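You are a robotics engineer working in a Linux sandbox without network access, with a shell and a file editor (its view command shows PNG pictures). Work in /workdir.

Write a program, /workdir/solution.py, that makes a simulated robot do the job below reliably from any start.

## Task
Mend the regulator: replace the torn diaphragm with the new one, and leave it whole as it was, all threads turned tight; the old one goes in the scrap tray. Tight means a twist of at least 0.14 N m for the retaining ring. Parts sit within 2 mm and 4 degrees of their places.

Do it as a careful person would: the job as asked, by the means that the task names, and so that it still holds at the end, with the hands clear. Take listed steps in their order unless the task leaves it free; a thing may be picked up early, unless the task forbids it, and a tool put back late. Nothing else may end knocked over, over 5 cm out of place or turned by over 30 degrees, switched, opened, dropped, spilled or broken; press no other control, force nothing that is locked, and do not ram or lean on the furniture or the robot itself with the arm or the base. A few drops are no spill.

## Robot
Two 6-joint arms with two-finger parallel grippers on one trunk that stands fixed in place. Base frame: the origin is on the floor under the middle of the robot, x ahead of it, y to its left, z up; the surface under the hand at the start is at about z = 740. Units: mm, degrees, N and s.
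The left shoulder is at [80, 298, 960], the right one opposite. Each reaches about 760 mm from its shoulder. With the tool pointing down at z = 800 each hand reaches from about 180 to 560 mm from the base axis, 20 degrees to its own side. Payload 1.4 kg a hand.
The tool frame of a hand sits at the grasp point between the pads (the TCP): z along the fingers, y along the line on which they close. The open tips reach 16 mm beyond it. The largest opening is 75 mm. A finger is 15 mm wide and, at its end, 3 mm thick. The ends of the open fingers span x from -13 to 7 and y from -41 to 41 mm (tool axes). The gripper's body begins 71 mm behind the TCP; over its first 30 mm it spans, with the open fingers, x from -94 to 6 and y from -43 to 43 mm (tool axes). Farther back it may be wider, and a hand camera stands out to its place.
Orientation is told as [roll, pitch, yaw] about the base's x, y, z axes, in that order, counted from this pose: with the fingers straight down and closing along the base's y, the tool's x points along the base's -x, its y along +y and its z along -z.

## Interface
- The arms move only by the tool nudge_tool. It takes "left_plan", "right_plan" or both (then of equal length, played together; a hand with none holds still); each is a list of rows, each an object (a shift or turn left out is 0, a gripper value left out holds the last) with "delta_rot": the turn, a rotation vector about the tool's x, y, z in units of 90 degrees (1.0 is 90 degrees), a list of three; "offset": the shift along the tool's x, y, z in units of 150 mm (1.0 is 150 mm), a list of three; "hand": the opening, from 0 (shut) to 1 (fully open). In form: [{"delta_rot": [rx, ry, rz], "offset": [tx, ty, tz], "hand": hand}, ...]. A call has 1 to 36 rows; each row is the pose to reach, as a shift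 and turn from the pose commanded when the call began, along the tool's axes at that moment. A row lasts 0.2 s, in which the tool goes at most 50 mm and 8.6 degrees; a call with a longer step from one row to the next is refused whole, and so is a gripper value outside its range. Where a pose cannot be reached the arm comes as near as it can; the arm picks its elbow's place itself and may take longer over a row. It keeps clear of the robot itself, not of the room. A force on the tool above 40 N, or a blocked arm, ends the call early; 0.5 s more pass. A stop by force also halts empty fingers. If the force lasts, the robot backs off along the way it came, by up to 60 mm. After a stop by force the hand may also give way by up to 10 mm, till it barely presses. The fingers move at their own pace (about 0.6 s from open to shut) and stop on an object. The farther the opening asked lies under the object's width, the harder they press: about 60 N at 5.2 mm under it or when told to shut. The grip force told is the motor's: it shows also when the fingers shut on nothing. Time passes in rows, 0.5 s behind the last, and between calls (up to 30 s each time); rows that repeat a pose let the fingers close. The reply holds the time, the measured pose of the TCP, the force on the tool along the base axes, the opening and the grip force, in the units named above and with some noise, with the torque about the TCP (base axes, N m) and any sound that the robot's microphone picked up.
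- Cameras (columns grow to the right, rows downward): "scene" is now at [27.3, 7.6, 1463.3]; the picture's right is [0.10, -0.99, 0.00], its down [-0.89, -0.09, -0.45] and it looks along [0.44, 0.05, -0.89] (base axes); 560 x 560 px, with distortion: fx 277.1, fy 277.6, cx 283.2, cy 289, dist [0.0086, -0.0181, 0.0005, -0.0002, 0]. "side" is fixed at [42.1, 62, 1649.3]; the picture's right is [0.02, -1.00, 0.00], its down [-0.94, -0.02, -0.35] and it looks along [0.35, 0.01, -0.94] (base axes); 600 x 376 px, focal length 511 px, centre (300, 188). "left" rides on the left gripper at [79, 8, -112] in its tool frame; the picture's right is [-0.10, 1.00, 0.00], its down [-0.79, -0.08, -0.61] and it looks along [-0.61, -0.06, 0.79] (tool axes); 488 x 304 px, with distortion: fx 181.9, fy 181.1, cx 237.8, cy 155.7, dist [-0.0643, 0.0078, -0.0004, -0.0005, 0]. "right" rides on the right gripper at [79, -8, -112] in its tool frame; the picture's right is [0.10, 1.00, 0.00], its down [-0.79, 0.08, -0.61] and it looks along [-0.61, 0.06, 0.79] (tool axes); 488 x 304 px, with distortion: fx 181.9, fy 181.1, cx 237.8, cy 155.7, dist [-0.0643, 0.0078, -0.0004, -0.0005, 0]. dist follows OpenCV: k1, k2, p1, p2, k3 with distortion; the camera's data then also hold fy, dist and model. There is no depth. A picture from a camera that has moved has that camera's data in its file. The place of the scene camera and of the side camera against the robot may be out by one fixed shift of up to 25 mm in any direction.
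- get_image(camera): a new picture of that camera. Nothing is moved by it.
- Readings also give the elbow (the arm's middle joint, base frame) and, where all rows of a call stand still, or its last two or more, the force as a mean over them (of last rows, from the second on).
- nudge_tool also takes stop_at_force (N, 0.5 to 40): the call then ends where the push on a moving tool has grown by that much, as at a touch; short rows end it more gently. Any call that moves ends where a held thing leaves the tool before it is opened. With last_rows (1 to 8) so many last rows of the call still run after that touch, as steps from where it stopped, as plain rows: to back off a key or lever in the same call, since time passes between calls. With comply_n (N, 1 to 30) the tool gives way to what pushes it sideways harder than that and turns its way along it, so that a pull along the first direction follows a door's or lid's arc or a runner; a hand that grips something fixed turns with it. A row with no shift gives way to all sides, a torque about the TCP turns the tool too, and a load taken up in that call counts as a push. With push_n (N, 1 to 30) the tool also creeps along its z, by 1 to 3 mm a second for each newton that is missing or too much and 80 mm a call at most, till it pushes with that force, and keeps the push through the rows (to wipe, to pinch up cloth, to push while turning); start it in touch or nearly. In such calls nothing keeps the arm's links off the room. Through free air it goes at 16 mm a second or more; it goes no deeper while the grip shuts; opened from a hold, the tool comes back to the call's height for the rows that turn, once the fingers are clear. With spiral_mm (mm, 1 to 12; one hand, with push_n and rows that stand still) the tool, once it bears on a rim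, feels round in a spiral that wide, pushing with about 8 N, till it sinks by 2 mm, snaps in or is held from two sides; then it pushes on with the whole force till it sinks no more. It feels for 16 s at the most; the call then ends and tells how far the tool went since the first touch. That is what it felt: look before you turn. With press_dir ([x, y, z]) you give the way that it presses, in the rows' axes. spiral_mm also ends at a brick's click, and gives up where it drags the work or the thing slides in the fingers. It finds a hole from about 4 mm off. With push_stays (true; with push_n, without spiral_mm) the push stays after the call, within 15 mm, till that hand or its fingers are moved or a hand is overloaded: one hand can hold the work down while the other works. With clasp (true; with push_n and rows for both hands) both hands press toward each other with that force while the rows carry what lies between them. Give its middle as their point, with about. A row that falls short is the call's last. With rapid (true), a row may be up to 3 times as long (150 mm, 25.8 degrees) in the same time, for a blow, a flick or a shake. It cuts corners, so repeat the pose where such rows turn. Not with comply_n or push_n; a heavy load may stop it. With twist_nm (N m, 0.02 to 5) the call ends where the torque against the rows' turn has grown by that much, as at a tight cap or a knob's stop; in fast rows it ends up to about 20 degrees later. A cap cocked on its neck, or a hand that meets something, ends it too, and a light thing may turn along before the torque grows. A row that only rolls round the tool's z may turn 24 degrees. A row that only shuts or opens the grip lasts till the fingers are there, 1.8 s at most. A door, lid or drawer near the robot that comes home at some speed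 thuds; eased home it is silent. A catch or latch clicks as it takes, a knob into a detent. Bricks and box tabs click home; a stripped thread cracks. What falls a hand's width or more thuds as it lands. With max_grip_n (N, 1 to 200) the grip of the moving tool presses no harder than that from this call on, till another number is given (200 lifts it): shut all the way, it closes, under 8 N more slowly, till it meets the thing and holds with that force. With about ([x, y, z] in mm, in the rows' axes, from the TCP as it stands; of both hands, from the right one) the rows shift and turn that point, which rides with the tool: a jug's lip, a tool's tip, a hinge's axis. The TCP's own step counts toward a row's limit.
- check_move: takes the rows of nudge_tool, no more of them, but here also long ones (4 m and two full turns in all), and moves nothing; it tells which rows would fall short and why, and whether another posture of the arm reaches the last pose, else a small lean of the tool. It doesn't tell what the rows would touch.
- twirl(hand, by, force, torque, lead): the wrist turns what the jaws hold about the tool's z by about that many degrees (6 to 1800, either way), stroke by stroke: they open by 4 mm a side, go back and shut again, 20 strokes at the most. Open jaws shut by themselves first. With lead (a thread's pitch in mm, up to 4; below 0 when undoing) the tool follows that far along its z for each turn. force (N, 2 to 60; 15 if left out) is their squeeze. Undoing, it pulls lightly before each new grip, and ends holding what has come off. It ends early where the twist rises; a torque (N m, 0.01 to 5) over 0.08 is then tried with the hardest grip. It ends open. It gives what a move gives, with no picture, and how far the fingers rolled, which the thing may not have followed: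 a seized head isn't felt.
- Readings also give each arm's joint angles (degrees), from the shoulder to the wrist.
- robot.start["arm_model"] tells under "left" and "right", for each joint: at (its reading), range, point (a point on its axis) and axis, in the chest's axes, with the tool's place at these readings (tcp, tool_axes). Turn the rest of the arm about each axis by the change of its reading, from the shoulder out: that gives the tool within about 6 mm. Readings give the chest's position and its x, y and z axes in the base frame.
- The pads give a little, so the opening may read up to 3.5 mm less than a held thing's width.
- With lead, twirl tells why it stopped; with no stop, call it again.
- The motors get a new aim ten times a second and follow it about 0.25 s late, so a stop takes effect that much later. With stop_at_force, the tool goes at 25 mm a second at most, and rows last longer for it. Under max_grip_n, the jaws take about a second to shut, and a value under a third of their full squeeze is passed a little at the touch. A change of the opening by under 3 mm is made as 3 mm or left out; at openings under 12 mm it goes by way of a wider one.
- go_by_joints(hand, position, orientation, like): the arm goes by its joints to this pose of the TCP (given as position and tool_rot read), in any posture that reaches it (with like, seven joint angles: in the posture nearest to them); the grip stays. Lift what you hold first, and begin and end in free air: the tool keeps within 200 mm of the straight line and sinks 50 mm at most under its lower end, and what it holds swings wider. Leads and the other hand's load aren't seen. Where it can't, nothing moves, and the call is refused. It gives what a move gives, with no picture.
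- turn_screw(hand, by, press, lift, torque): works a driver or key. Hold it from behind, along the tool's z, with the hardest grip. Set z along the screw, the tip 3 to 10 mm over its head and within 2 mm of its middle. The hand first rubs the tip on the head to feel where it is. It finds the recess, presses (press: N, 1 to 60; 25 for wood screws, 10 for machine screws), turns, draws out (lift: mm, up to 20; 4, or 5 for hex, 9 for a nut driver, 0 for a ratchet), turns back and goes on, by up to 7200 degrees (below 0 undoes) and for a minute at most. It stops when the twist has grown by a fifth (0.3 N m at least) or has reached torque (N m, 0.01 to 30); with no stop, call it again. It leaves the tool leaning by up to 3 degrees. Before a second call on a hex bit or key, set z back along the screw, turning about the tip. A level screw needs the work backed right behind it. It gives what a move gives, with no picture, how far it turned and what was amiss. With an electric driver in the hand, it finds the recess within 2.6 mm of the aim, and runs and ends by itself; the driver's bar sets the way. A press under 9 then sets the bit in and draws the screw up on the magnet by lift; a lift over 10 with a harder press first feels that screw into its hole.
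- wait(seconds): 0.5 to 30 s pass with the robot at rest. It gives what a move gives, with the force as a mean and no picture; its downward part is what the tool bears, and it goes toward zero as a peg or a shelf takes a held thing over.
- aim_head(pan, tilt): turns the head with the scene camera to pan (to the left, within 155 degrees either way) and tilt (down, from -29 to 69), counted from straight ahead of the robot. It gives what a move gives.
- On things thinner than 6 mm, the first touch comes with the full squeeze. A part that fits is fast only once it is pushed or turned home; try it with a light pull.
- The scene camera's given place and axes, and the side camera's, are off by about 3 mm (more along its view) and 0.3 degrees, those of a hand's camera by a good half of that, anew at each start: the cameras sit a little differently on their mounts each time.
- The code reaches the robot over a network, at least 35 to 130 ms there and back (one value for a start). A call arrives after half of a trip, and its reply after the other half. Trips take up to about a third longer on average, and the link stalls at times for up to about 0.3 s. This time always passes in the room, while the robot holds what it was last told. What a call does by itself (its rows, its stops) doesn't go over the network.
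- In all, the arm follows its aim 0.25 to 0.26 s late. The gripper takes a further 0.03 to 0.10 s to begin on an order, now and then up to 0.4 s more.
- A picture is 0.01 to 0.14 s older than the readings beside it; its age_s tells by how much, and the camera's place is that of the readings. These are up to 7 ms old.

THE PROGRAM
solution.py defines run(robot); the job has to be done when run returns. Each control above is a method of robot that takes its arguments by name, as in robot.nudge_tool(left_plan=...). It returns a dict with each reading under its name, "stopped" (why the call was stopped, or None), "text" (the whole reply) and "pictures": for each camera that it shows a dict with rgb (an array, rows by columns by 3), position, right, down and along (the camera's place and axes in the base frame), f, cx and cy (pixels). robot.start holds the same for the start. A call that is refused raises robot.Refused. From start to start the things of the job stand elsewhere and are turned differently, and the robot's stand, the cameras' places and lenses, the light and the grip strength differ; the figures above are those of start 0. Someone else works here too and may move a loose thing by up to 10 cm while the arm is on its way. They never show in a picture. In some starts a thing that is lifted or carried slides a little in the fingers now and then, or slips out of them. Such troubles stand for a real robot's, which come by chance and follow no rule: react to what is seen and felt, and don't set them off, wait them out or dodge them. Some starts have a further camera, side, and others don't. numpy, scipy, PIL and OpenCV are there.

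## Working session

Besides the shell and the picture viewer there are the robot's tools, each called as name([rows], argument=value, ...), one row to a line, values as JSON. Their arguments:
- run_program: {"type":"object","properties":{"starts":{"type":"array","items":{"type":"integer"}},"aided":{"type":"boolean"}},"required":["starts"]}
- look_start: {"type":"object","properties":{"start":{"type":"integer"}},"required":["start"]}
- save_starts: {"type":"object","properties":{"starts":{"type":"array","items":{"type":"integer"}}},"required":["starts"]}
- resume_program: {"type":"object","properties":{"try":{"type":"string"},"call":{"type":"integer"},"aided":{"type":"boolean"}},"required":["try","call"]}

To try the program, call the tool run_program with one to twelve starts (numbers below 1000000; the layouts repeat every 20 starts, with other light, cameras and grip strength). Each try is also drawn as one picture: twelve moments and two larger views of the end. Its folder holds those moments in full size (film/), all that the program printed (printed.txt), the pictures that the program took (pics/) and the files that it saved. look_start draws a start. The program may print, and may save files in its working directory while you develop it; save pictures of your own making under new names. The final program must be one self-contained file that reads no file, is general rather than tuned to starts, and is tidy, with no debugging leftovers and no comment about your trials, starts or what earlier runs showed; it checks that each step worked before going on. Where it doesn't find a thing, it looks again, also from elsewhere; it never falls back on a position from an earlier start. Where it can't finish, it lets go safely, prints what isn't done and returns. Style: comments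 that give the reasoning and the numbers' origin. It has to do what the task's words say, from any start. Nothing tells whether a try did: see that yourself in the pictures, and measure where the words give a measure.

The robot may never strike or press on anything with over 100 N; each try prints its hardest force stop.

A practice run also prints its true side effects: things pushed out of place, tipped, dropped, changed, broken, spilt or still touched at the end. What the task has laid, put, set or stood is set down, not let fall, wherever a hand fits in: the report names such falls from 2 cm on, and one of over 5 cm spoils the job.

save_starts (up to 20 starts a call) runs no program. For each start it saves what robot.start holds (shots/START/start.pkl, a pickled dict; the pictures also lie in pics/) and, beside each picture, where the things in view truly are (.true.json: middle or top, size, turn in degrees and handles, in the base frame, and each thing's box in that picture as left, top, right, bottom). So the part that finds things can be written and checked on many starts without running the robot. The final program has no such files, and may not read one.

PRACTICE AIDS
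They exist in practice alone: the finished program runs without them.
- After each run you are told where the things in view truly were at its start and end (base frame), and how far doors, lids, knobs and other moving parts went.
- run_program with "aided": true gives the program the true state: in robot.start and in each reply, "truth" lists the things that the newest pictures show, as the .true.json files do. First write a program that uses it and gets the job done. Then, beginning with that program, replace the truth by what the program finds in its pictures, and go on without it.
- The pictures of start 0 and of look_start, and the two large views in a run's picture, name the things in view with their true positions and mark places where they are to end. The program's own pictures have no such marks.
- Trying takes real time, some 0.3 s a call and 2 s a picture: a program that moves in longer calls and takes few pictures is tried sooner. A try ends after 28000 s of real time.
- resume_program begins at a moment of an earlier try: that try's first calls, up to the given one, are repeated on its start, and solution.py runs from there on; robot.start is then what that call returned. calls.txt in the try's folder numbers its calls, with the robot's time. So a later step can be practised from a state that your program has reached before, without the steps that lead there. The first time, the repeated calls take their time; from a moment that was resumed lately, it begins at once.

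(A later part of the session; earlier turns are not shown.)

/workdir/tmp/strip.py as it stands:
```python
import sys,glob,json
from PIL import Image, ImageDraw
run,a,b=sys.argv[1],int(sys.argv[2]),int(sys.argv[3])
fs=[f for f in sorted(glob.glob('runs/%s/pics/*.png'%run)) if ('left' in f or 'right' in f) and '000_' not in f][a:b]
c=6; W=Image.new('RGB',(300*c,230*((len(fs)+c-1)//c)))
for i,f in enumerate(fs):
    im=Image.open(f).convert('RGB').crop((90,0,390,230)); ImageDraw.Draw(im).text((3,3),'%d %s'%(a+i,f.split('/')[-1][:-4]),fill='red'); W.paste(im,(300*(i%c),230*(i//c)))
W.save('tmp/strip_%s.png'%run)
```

run_program(starts=[130,131,132,133,134,135,136,137,138,139,140,141])

```text
start 130: the program ran to its end; ended at 396 s after 337 calls; force stops 0; side effects: none; picture: runs/043_start130/film.png
truly, at the start (base frame, mm): new diaphragm middle [325.0, 105.0, 771.0], turned 90.0 degrees; purge cover middle [380.0, -30.0, 792.0], turned -90.0 degrees; retaining ring middle [380.0, -30.0, 785.0], turned -90.0 degrees; scrap top [410.0, -225.0, 755.0], turned -90.0 degrees; scrap tray middle [410.0, -225.0, 765.0], turned -90.0 degrees; regulator case middle [363.0, -32.0, 769.0], turned -90.0 degrees; regulator job board middle [355.0, -30.0, 752.0], turned -90.0 degrees; regulator leaflet middle [611.0, -90.0, 873.0], turned -91.0 degrees; blue hose middle [502.0, -455.0, 744.0]
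truly, at the end (base frame, mm): new diaphragm middle [380.0, -31.0, 785.0], turned 69.0 degrees; purge cover middle [380.0, -31.0, 792.0], turned -89.0 degrees; retaining ring middle [380.0, -31.0, 785.0], turned -85.0 degrees; torn diaphragm middle [415.0, -219.0, 761.0], turned -112.0 degrees; scrap top [410.0, -225.0, 755.0], turned -90.0 degrees; scrap tray middle [410.0, -225.0, 765.0], turned -90.0 degrees; blue hose middle [502.0, -455.0, 744.0]; red hose middle [502.0, -573.0, 744.0]; blue hose plug middle [607.0, -423.0, 747.0], turned -90.0 degrees; regulator case middle [363.0, -33.0, 769.0], turned -92.0 degrees; blue hose plug middle [607.0, -487.0, 747.0], turned -90.0 degrees; regulator job board middle [355.0, -30.0, 752.0], turned -90.0 degrees; red hose plug middle [607.0, -541.0, 747.0], turned -90.0 degrees; regulator leaflet middle [611.0, -90.0, 873.0], turned -91.0 degrees; red hose plug middle [607.0, -605.0, 747.0], turned -90.0 degrees
The regulator is mended and tight, and the torn diaphragm lies in the scrap tray.

start 131: the program ran to its end; ended at 478 s after 414 calls; force stops 0; side effects: none; picture: runs/043_start131/film.png
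truly, at the start (base frame, mm): new diaphragm middle [425.0, 105.0, 771.0], turned 90.0 degrees; purge cover middle [480.0, -30.0, 792.0], turned -90.0 degrees; retaining ring middle [480.0, -30.0, 785.0], turned -90.0 degrees; scrap top [510.0, -225.0, 755.0], turned -90.0 degrees; regulator case middle [463.0, -32.0, 769.0], turned -90.0 degrees; regulator job board middle [455.0, -30.0, 752.0], turned -90.0 degrees; scrap tray middle [510.0, -225.0, 765.0], turned -90.0 degrees
truly, at the end (base frame, mm): new diaphragm middle [482.0, -30.0, 785.0], turned 68.0 degrees; purge cover middle [482.0, -30.0, 792.0], turned -95.0 degrees; retaining ring middle [482.0, -30.0, 785.0], turned -85.0 degrees; torn diaphragm middle [514.0, -229.0, 761.0], turned -107.0 degrees; scrap top [510.0, -225.0, 755.0], turned -90.0 degrees; scrap tray middle [510.0, -225.0, 765.0], turned -90.0 degrees; blue hose middle [602.0, -455.0, 744.0]; red hose middle [602.0, -573.0, 744.0]; regulator case middle [465.0, -32.0, 769.0], turned -92.0 degrees; regulator job board middle [455.0, -30.0, 752.0], turned -90.0 degrees
The regulator is mended and tight, and the torn diaphragm lies in the scrap tray.

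start 132: the program ran to its end; ended at 411 s after 349 calls; force stops 0; side effects: none; picture: runs/043_start132/film.png
truly, at the start (base frame, mm): new diaphragm middle [275.0, 155.0, 771.0], turned 90.0 degrees; purge cover middle [330.0, 20.0, 792.0], turned -90.0 degrees; retaining ring middle [330.0, 20.0, 785.0], turned -90.0 degrees; scrap top [360.0, -175.0, 755.0], turned -90.0 degrees; scrap tray middle [360.0, -175.0, 765.0], turned -90.0 degrees; regulator case middle [313.0, 18.0, 769.0], turned -90.0 degrees; regulator job board middle [305.0, 20.0, 752.0], turned -90.0 degrees; regulator leaflet middle [600.0, 11.0, 873.0], turned -92.0 degrees; blue hose middle [452.0, -405.0, 744.0]; blue hose plug middle [557.0, -373.0, 747.0], turned -90.0 degrees
truly, at the end (base frame, mm): new diaphragm middle [330.0, 20.0, 785.0], turned 77.0 degrees; purge cover middle [330.0, 20.0, 792.0], turned -98.0 degrees; retaining ring middle [330.0, 20.0, 785.0], turned -89.0 degrees; torn diaphragm middle [360.0, -180.0, 761.0], turned -112.0 degrees; scrap top [360.0, -175.0, 755.0], turned -90.0 degrees; blue hose middle [452.0, -405.0, 744.0]; scrap tray middle [360.0, -175.0, 765.0], turned -90.0 degrees; red hose middle [452.0, -523.0, 744.0]; blue hose plug middle [557.0, -373.0, 747.0], turned -90.0 degrees; blue hose plug middle [557.0, -437.0, 747.0], turned -90.0 degrees; red hose plug middle [557.0, -491.0, 747.0], turned -90.0 degrees; red hose plug middle [557.0, -555.0, 747.0], turned -90.0 degrees; regulator case middle [312.0, 19.0, 769.0], turned -93.0 degrees; green hose plug middle [557.0, -609.0, 747.0], turned -90.0 degrees; regulator job board middle [305.0, 20.0, 752.0], turned -90.0 degrees
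The regulator is mended and tight, and the torn diaphragm lies in the scrap tray.

start 133: the program ran to its end; ended at 434 s after 373 calls; force stops 0; side effects: none; picture: runs/043_start133/film.png
truly, at the start (base frame, mm): new diaphragm middle [375.0, 155.0, 771.0], turned 90.0 degrees; purge cover middle [430.0, 20.0, 792.0], turned -90.0 degrees; retaining ring middle [430.0, 20.0, 785.0], turned -90.0 degrees; scrap top [460.0, -175.0, 755.0], turned -90.0 degrees; regulator case middle [413.0, 18.0, 769.0], turned -90.0 degrees; scrap tray middle [460.0, -175.0, 765.0], turned -90.0 degrees; regulator job board middle [405.0, 20.0, 752.0], turned -90.0 degrees; regulator leaflet middle [670.0, 16.0, 873.0], turned -91.0 degrees; blue hose middle [552.0, -405.0, 744.0]
truly, at the end (base frame, mm): new diaphragm middle [430.0, 17.0, 785.0], turned 59.0 degrees; purge cover middle [431.0, 17.0, 792.0], turned -94.0 degrees; retaining ring middle [431.0, 17.0, 785.0], turned -89.0 degrees; torn diaphragm middle [464.0, -179.0, 761.0], turned -105.0 degrees; scrap top [460.0, -175.0, 755.0], turned -90.0 degrees; scrap tray middle [460.0, -175.0, 765.0], turned -90.0 degrees; blue hose middle [552.0, -405.0, 744.0]; red hose middle [552.0, -523.0, 744.0]; blue hose plug middle [657.0, -373.0, 747.0], turned -90.0 degrees; regulator case middle [414.0, 15.0, 769.0], turned -92.0 degrees; blue hose plug middle [657.0, -437.0, 747.0], turned -90.0 degrees; regulator job board middle [405.0, 20.0, 752.0], turned -90.0 degrees; red hose plug middle [657.0, -491.0, 747.0], turned -90.0 degrees
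The regulator is mended and tight, and the torn diaphragm lies in the scrap tray.

start 134: the program ran to its end; ended at 476 s after 385 calls; force stops 0; side effects: none; picture: runs/043_start134/film.png
truly, at the start (base frame, mm): new diaphragm middle [425.0, 155.0, 771.0], turned 90.0 degrees; purge cover middle [480.0, 20.0, 792.0], turned -90.0 degrees; retaining ring middle [480.0, 20.0, 785.0], turned -90.0 degrees; scrap top [510.0, -175.0, 755.0], turned -90.0 degrees; regulator case middle [463.0, 18.0, 769.0], turned -90.0 degrees; regulator job board middle [455.0, 20.0, 752.0], turned -90.0 degrees; scrap tray middle [510.0, -175.0, 765.0], turned -90.0 degrees
truly, at the end (base frame, mm): new diaphragm middle [479.0, 18.0, 785.0], turned 55.0 degrees; purge cover middle [480.0, 18.0, 792.0], turned -93.0 degrees; retaining ring middle [479.0, 19.0, 785.0], turned -89.0 degrees; torn diaphragm middle [513.0, -179.0, 761.0], turned -95.0 degrees; scrap top [510.0, -175.0, 755.0], turned -90.0 degrees; scrap tray middle [510.0, -175.0, 765.0], turned -90.0 degrees; blue hose middle [602.0, -405.0, 744.0]; red hose middle [602.0, -523.0, 744.0]; regulator case middle [462.0, 17.0, 769.0], turned -92.0 degrees; regulator job board middle [455.0, 20.0, 752.0], turned -90.0 degrees
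The regulator is mended and tight, and the torn diaphragm lies in the scrap tray.

start 135: the program ran to its end; ended at 409 s after 349 calls; force stops 0; side effects: none; picture: runs/043_start135/film.png
truly, at the start (base frame, mm): new diaphragm middle [275.0, 155.0, 771.0], turned 90.0 degrees; purge cover middle [330.0, 20.0, 792.0], turned -90.0 degrees; retaining ring middle [330.0, 20.0, 785.0], turned -90.0 degrees; scrap top [360.0, -175.0, 755.0], turned -90.0 degrees; scrap tray middle [360.0, -175.0, 765.0], turned -90.0 degrees; regulator case middle [313.0, 18.0, 769.0], turned -90.0 degrees; regulator job board middle [305.0, 20.0, 752.0], turned -90.0 degrees; regulator leaflet middle [569.0, -4.0, 873.0], turned -87.0 degrees; blue hose middle [452.0, -405.0, 744.0]; blue hose plug middle [558.0, -373.0, 747.0], turned -90.0 degrees; blue hose plug middle [558.0, -437.0, 747.0], turned -90.0 degrees
truly, at the end (base frame, mm): new diaphragm middle [329.0, 19.0, 785.0], turned 79.0 degrees; purge cover middle [329.0, 19.0, 792.0], turned -95.0 degrees; retaining ring middle [329.0, 19.0, 785.0], turned -81.0 degrees; torn diaphragm middle [360.0, -180.0, 761.0], turned -109.0 degrees; scrap top [360.0, -175.0, 755.0], turned -90.0 degrees; blue hose middle [452.0, -405.0, 744.0]; scrap tray middle [360.0, -175.0, 765.0], turned -90.0 degrees; red hose middle [452.0, -523.0, 744.0]; blue hose plug middle [558.0, -373.0, 747.0], turned -90.0 degrees; blue hose plug middle [558.0, -437.0, 747.0], turned -90.0 degrees; red hose plug middle [558.0, -491.0, 747.0], turned -90.0 degrees; red hose plug middle [558.0, -555.0, 747.0], turned -90.0 degrees; regulator case middle [312.0, 17.0, 769.0], turned -91.0 degrees; green hose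 plug middle [558.0, -609.0, 747.0], turned -90.0 degrees; regulator job board middle [305.0, 20.0, 752.0], turned -90.0 degrees
The regulator is mended and tight, and the torn diaphragm lies in the scrap tray.

start 136: the program ran to its end; ended at 400 s after 334 calls; force stops 0; side effects: none; picture: runs/043_start136/film.png
truly, at the start (base frame, mm): new diaphragm middle [275.0, 155.0, 771.0], turned 90.0 degrees; purge cover middle [330.0, 20.0, 792.0], turned -90.0 degrees; retaining ring middle [330.0, 20.0, 785.0], turned -90.0 degrees; scrap top [360.0, -175.0, 755.0], turned -90.0 degrees; regulator case middle [313.0, 18.0, 769.0], turned -90.0 degrees; regulator job board middle [305.0, 20.0, 752.0], turned -90.0 degrees; scrap tray middle [360.0, -175.0, 765.0], turned -90.0 degrees; regulator leaflet middle [610.0, -59.0, 873.0], turned -94.0 degrees
truly, at the end (base frame, mm): new diaphragm middle [330.0, 20.0, 785.0], turned 78.0 degrees; purge cover middle [330.0, 20.0, 792.0], turned -96.0 degrees; retaining ring middle [330.0, 20.0, 785.0], turned -90.0 degrees; torn diaphragm middle [360.0, -180.0, 761.0], turned -113.0 degrees; scrap top [360.0, -175.0, 755.0], turned -90.0 degrees; blue hose middle [452.0, -405.0, 744.0]; scrap tray middle [360.0, -175.0, 765.0], turned -90.0 degrees; red hose middle [452.0, -523.0, 744.0]; blue hose plug middle [557.0, -373.0, 747.0], turned -90.0 degrees; blue hose plug middle [557.0, -437.0, 747.0], turned -90.0 degrees; red hose plug middle [557.0, -491.0, 747.0], turned -90.0 degrees; red hose plug middle [557.0, -555.0, 747.0], turned -90.0 degrees; regulator case middle [312.0, 18.0, 769.0], turned -94.0 degrees; green hose plug middle [557.0, -609.0, 747.0], turned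 -90.0 degrees; regulator job board middle [305.0, 20.0, 752.0], turned -90.0 degrees
The regulator is mended and tight, and the torn diaphragm lies in the scrap tray.

start 137: the program ran to its end; ended at 423 s after 374 calls; force stops 0; side effects: none; picture: runs/043_start137/film.png
truly, at the start (base frame, mm): new diaphragm middle [275.0, 205.0, 771.0], turned 90.0 degrees; purge cover middle [330.0, 70.0, 792.0], turned -90.0 degrees; retaining ring middle [330.0, 70.0, 785.0], turned -90.0 degrees; scrap top [360.0, -125.0, 755.0], turned -90.0 degrees; scrap tray middle [360.0, -125.0, 765.0], turned -90.0 degrees; regulator case middle [313.0, 68.0, 769.0], turned -90.0 degrees; regulator job board middle [305.0, 70.0, 752.0], turned -90.0 degrees; regulator leaflet middle [617.0, 36.0, 873.0], turned -93.0 degrees; blue hose middle [452.0, -355.0, 744.0]
truly, at the end (base frame, mm): new diaphragm middle [331.0, 71.0, 785.0], turned 86.0 degrees; purge cover middle [331.0, 70.0, 792.0], turned -100.0 degrees; retaining ring middle [331.0, 71.0, 785.0], turned -94.0 degrees; torn diaphragm middle [362.0, -128.0, 761.0], turned -104.0 degrees; scrap top [360.0, -125.0, 755.0], turned -90.0 degrees; blue hose middle [452.0, -355.0, 744.0]; red hose middle [452.0, -473.0, 744.0]; scrap tray middle [360.0, -125.0, 765.0], turned -90.0 degrees; blue hose plug middle [557.0, -387.0, 747.0], turned -90.0 degrees; blue hose plug middle [557.0, -323.0, 747.0], turned -90.0 degrees; red hose plug middle [557.0, -441.0, 747.0], turned -90.0 degrees; red hose plug middle [557.0, -505.0, 747.0], turned -90.0 degrees; regulator case middle [314.0, 69.0, 769.0], turned -92.0 degrees; regulator job board middle [305.0, 70.0, 752.0], turned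 -90.0 degrees; green hose plug middle [557.0, -559.0, 747.0], turned -90.0 degrees
The regulator is mended and tight, and the torn diaphragm lies in the scrap tray.

start 138: the program ran to its end; ended at 423 s after 360 calls; force stops 0; side effects: none; picture: runs/043_start138/film.png
truly, at the start (base frame, mm): new diaphragm middle [425.0, 55.0, 771.0], turned 90.0 degrees; purge cover middle [480.0, -80.0, 792.0], turned -90.0 degrees; retaining ring middle [480.0, -80.0, 785.0], turned -90.0 degrees; scrap top [510.0, -275.0, 755.0], turned -90.0 degrees; regulator case middle [463.0, -82.0, 769.0], turned -90.0 degrees; regulator job board middle [455.0, -80.0, 752.0], turned -90.0 degrees; scrap tray middle [510.0, -275.0, 765.0], turned -90.0 degrees
truly, at the end (base frame, mm): new diaphragm middle [480.0, -82.0, 785.0], turned 73.0 degrees; purge cover middle [480.0, -82.0, 792.0], turned -79.0 degrees; retaining ring middle [480.0, -82.0, 785.0], turned -76.0 degrees; torn diaphragm middle [514.0, -278.0, 761.0], turned -110.0 degrees; scrap top [510.0, -275.0, 755.0], turned -90.0 degrees; scrap tray middle [510.0, -275.0, 765.0], turned -90.0 degrees; regulator case middle [463.0, -85.0, 769.0], turned -89.0 degrees; regulator job board middle [455.0, -80.0, 752.0], turned -90.0 degrees; blue hose middle [602.0, -505.0, 744.0]
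The regulator is mended and tight, and the torn diaphragm lies in the scrap tray.

start 139: the program ran to its end; ended at 431 s after 364 calls; force stops 0; side effects: none; picture: runs/043_start139/film.png
truly, at the start (base frame, mm): new diaphragm middle [275.0, 205.0, 771.0], turned 90.0 degrees; purge cover middle [330.0, 70.0, 792.0], turned -90.0 degrees; retaining ring middle [330.0, 70.0, 785.0], turned -90.0 degrees; scrap top [360.0, -125.0, 755.0], turned -90.0 degrees; regulator case middle [313.0, 68.0, 769.0], turned -90.0 degrees; regulator job board middle [305.0, 70.0, 752.0], turned -90.0 degrees; scrap tray middle [360.0, -125.0, 765.0], turned -90.0 degrees; regulator leaflet middle [616.0, 6.0, 873.0], turned -78.0 degrees; blue hose middle [452.0, -355.0, 744.0]
truly, at the end (base frame, mm): new diaphragm middle [330.0, 69.0, 785.0], turned 92.0 degrees; purge cover middle [330.0, 68.0, 792.0], turned -92.0 degrees; retaining ring middle [330.0, 69.0, 785.0], turned -85.0 degrees; torn diaphragm middle [362.0, -131.0, 761.0], turned -107.0 degrees; scrap top [360.0, -125.0, 755.0], turned -90.0 degrees; blue hose middle [452.0, -355.0, 744.0]; red hose middle [452.0, -473.0, 744.0]; scrap tray middle [360.0, -125.0, 765.0], turned -90.0 degrees; blue hose plug middle [558.0, -387.0, 747.0], turned -90.0 degrees; blue hose plug middle [558.0, -323.0, 747.0], turned -90.0 degrees; red hose plug middle [558.0, -441.0, 747.0], turned -90.0 degrees; regulator case middle [313.0, 66.0, 769.0], turned -90.0 degrees; red hose plug middle [558.0, -505.0, 747.0], turned -90.0 degrees; regulator job board middle [305.0, 70.0, 752.0], turned -90.0 degrees; green hose plug middle [558.0, -559.0, 747.0], turned -90.0 degrees
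The regulator is mended and tight, and the torn diaphragm lies in the scrap tray.

start 140: the program ran to its end; ended at 407 s after 346 calls; force stops 0; side effects: none; picture: runs/043_start140/film.png
truly, at the start (base frame, mm): new diaphragm middle [325.0, 205.0, 771.0], turned 90.0 degrees; purge cover middle [380.0, 70.0, 792.0], turned -90.0 degrees; retaining ring middle [380.0, 70.0, 785.0], turned -90.0 degrees; scrap top [410.0, -125.0, 755.0], turned -90.0 degrees; regulator case middle [363.0, 68.0, 769.0], turned -90.0 degrees; scrap tray middle [410.0, -125.0, 765.0], turned -90.0 degrees; regulator job board middle [355.0, 70.0, 752.0], turned -90.0 degrees; regulator leaflet middle [645.0, 73.0, 873.0], turned -94.0 degrees; blue hose middle [502.0, -355.0, 744.0]
truly, at the end (base frame, mm): new diaphragm middle [379.0, 70.0, 785.0], turned 64.0 degrees; purge cover middle [379.0, 70.0, 792.0], turned -94.0 degrees; retaining ring middle [379.0, 70.0, 785.0], turned -87.0 degrees; torn diaphragm middle [410.0, -127.0, 761.0], turned -106.0 degrees; scrap top [410.0, -125.0, 755.0], turned -90.0 degrees; blue hose middle [502.0, -355.0, 744.0]; red hose middle [502.0, -473.0, 744.0]; scrap tray middle [410.0, -125.0, 765.0], turned -90.0 degrees; regulator case middle [362.0, 69.0, 769.0], turned -93.0 degrees; regulator job board middle [355.0, 70.0, 752.0], turned -90.0 degrees; blue hose plug middle [608.0, -387.0, 747.0], turned -90.0 degrees; blue hose plug middle [608.0, -323.0, 747.0], turned -90.0 degrees; red hose plug middle [608.0, -441.0, 747.0], turned -90.0 degrees; red hose plug middle [608.0, -505.0, 747.0], turned -90.0 degrees; green hose plug middle [608.0, -559.0, 747.0], turned -90.0 degrees
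The regulator is mended and tight, and the torn diaphragm lies in the scrap tray.

start 141: the program ran to its end; ended at 459 s after 382 calls; force stops 0; side effects: none; picture: runs/043_start141/film.png
truly, at the start (base frame, mm): new diaphragm middle [375.0, 155.0, 771.0], turned 90.0 degrees; purge cover middle [430.0, 20.0, 792.0], turned -90.0 degrees; retaining ring middle [430.0, 20.0, 785.0], turned -90.0 degrees; scrap top [460.0, -175.0, 755.0], turned -90.0 degrees; scrap tray middle [460.0, -175.0, 765.0], turned -90.0 degrees; regulator case middle [413.0, 18.0, 769.0], turned -90.0 degrees; regulator job board middle [405.0, 20.0, 752.0], turned -90.0 degrees; regulator leaflet middle [690.0, -54.0, 873.0], turned -87.0 degrees; blue hose middle [552.0, -405.0, 744.0]
truly, at the end (base frame, mm): new diaphragm middle [430.0, 17.0, 785.0], turned 60.0 degrees; purge cover middle [430.0, 17.0, 792.0], turned -94.0 degrees; retaining ring middle [430.0, 17.0, 785.0], turned -87.0 degrees; torn diaphragm middle [462.0, -177.0, 761.0], turned -99.0 degrees; scrap top [460.0, -175.0, 755.0], turned -90.0 degrees; scrap tray middle [460.0, -175.0, 765.0], turned -90.0 degrees; blue hose middle [552.0, -405.0, 744.0]; red hose middle [552.0, -523.0, 744.0]; regulator case middle [413.0, 15.0, 769.0], turned -91.0 degrees; regulator job board middle [405.0, 20.0, 752.0], turned -90.0 degrees; blue hose plug middle [658.0, -373.0, 747.0], turned -90.0 degrees; blue hose plug middle [658.0, -437.0, 747.0], turned -90.0 degrees; red hose plug middle [658.0, -491.0, 747.0], turned -90.0 degrees
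The regulator is mended and tight, and the torn diaphragm lies in the scrap tray.
```

```bash
cd /workdir; md5sum solution.py runs/042_start118/solution.py runs/043_start141/solution.py; grep -c "truth\|pickle\|open(" solution.py; ls runs/042_start118/pics | grep -c "left.png\|right.png"; python tmp/strip.py 042_start118 18 54; cat runs/04[23]_start*/printed.txt | sort | uniq -c
```

```text
31c3d7de9e08ba9d5a1e13f3a845c544  solution.py
31c3d7de9e08ba9d5a1e13f3a845c544  runs/042_start118/solution.py
31c3d7de9e08ba9d5a1e13f3a845c544  runs/043_start141/solution.py
0
67
     24 The regulator is mended and tight, and the torn diaphragm lies in the scrap tray.
      1 Trouble: stopped in row 5 (right hand): the held thing left the tool; the commanded pose is now the measured one.
      1 Trouble: the case turns with the retaining ring.
      1 Trouble: the purge cover does not lie as it should.
```

View /workdir/tmp/strip_042_start118.png

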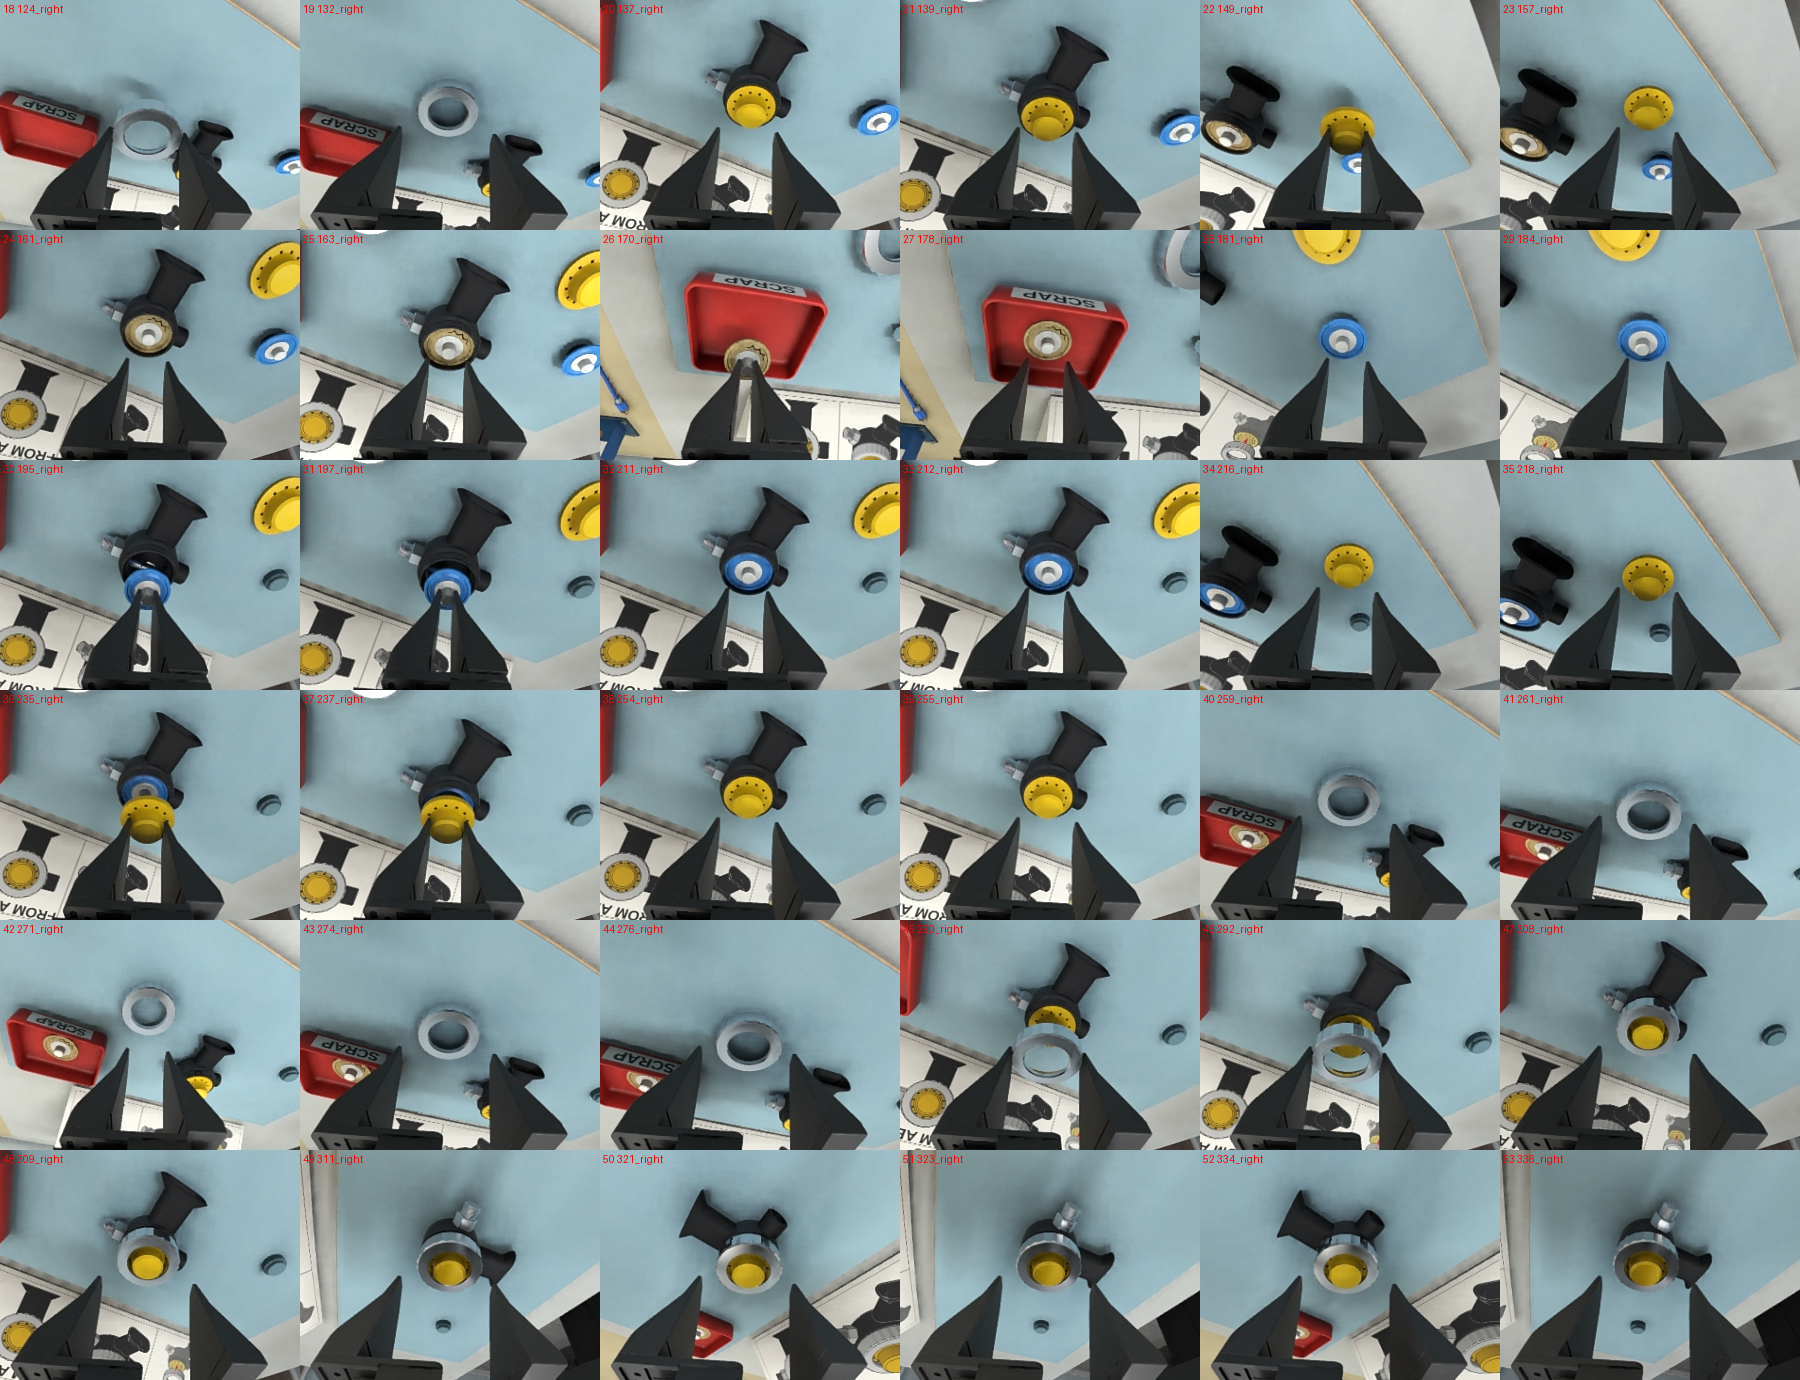

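View /workdir/runs/043_start141/film.png

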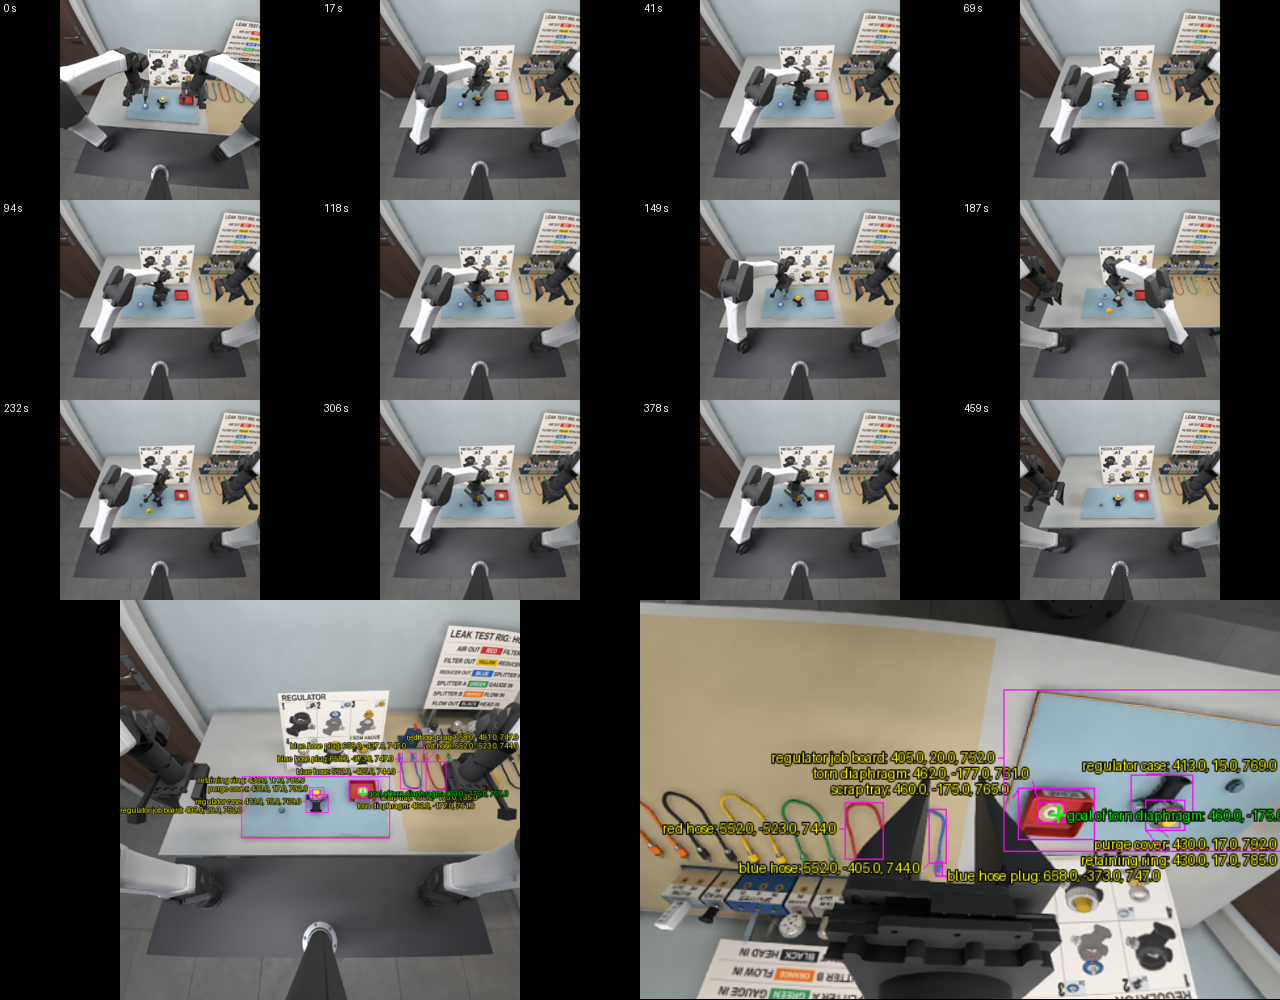

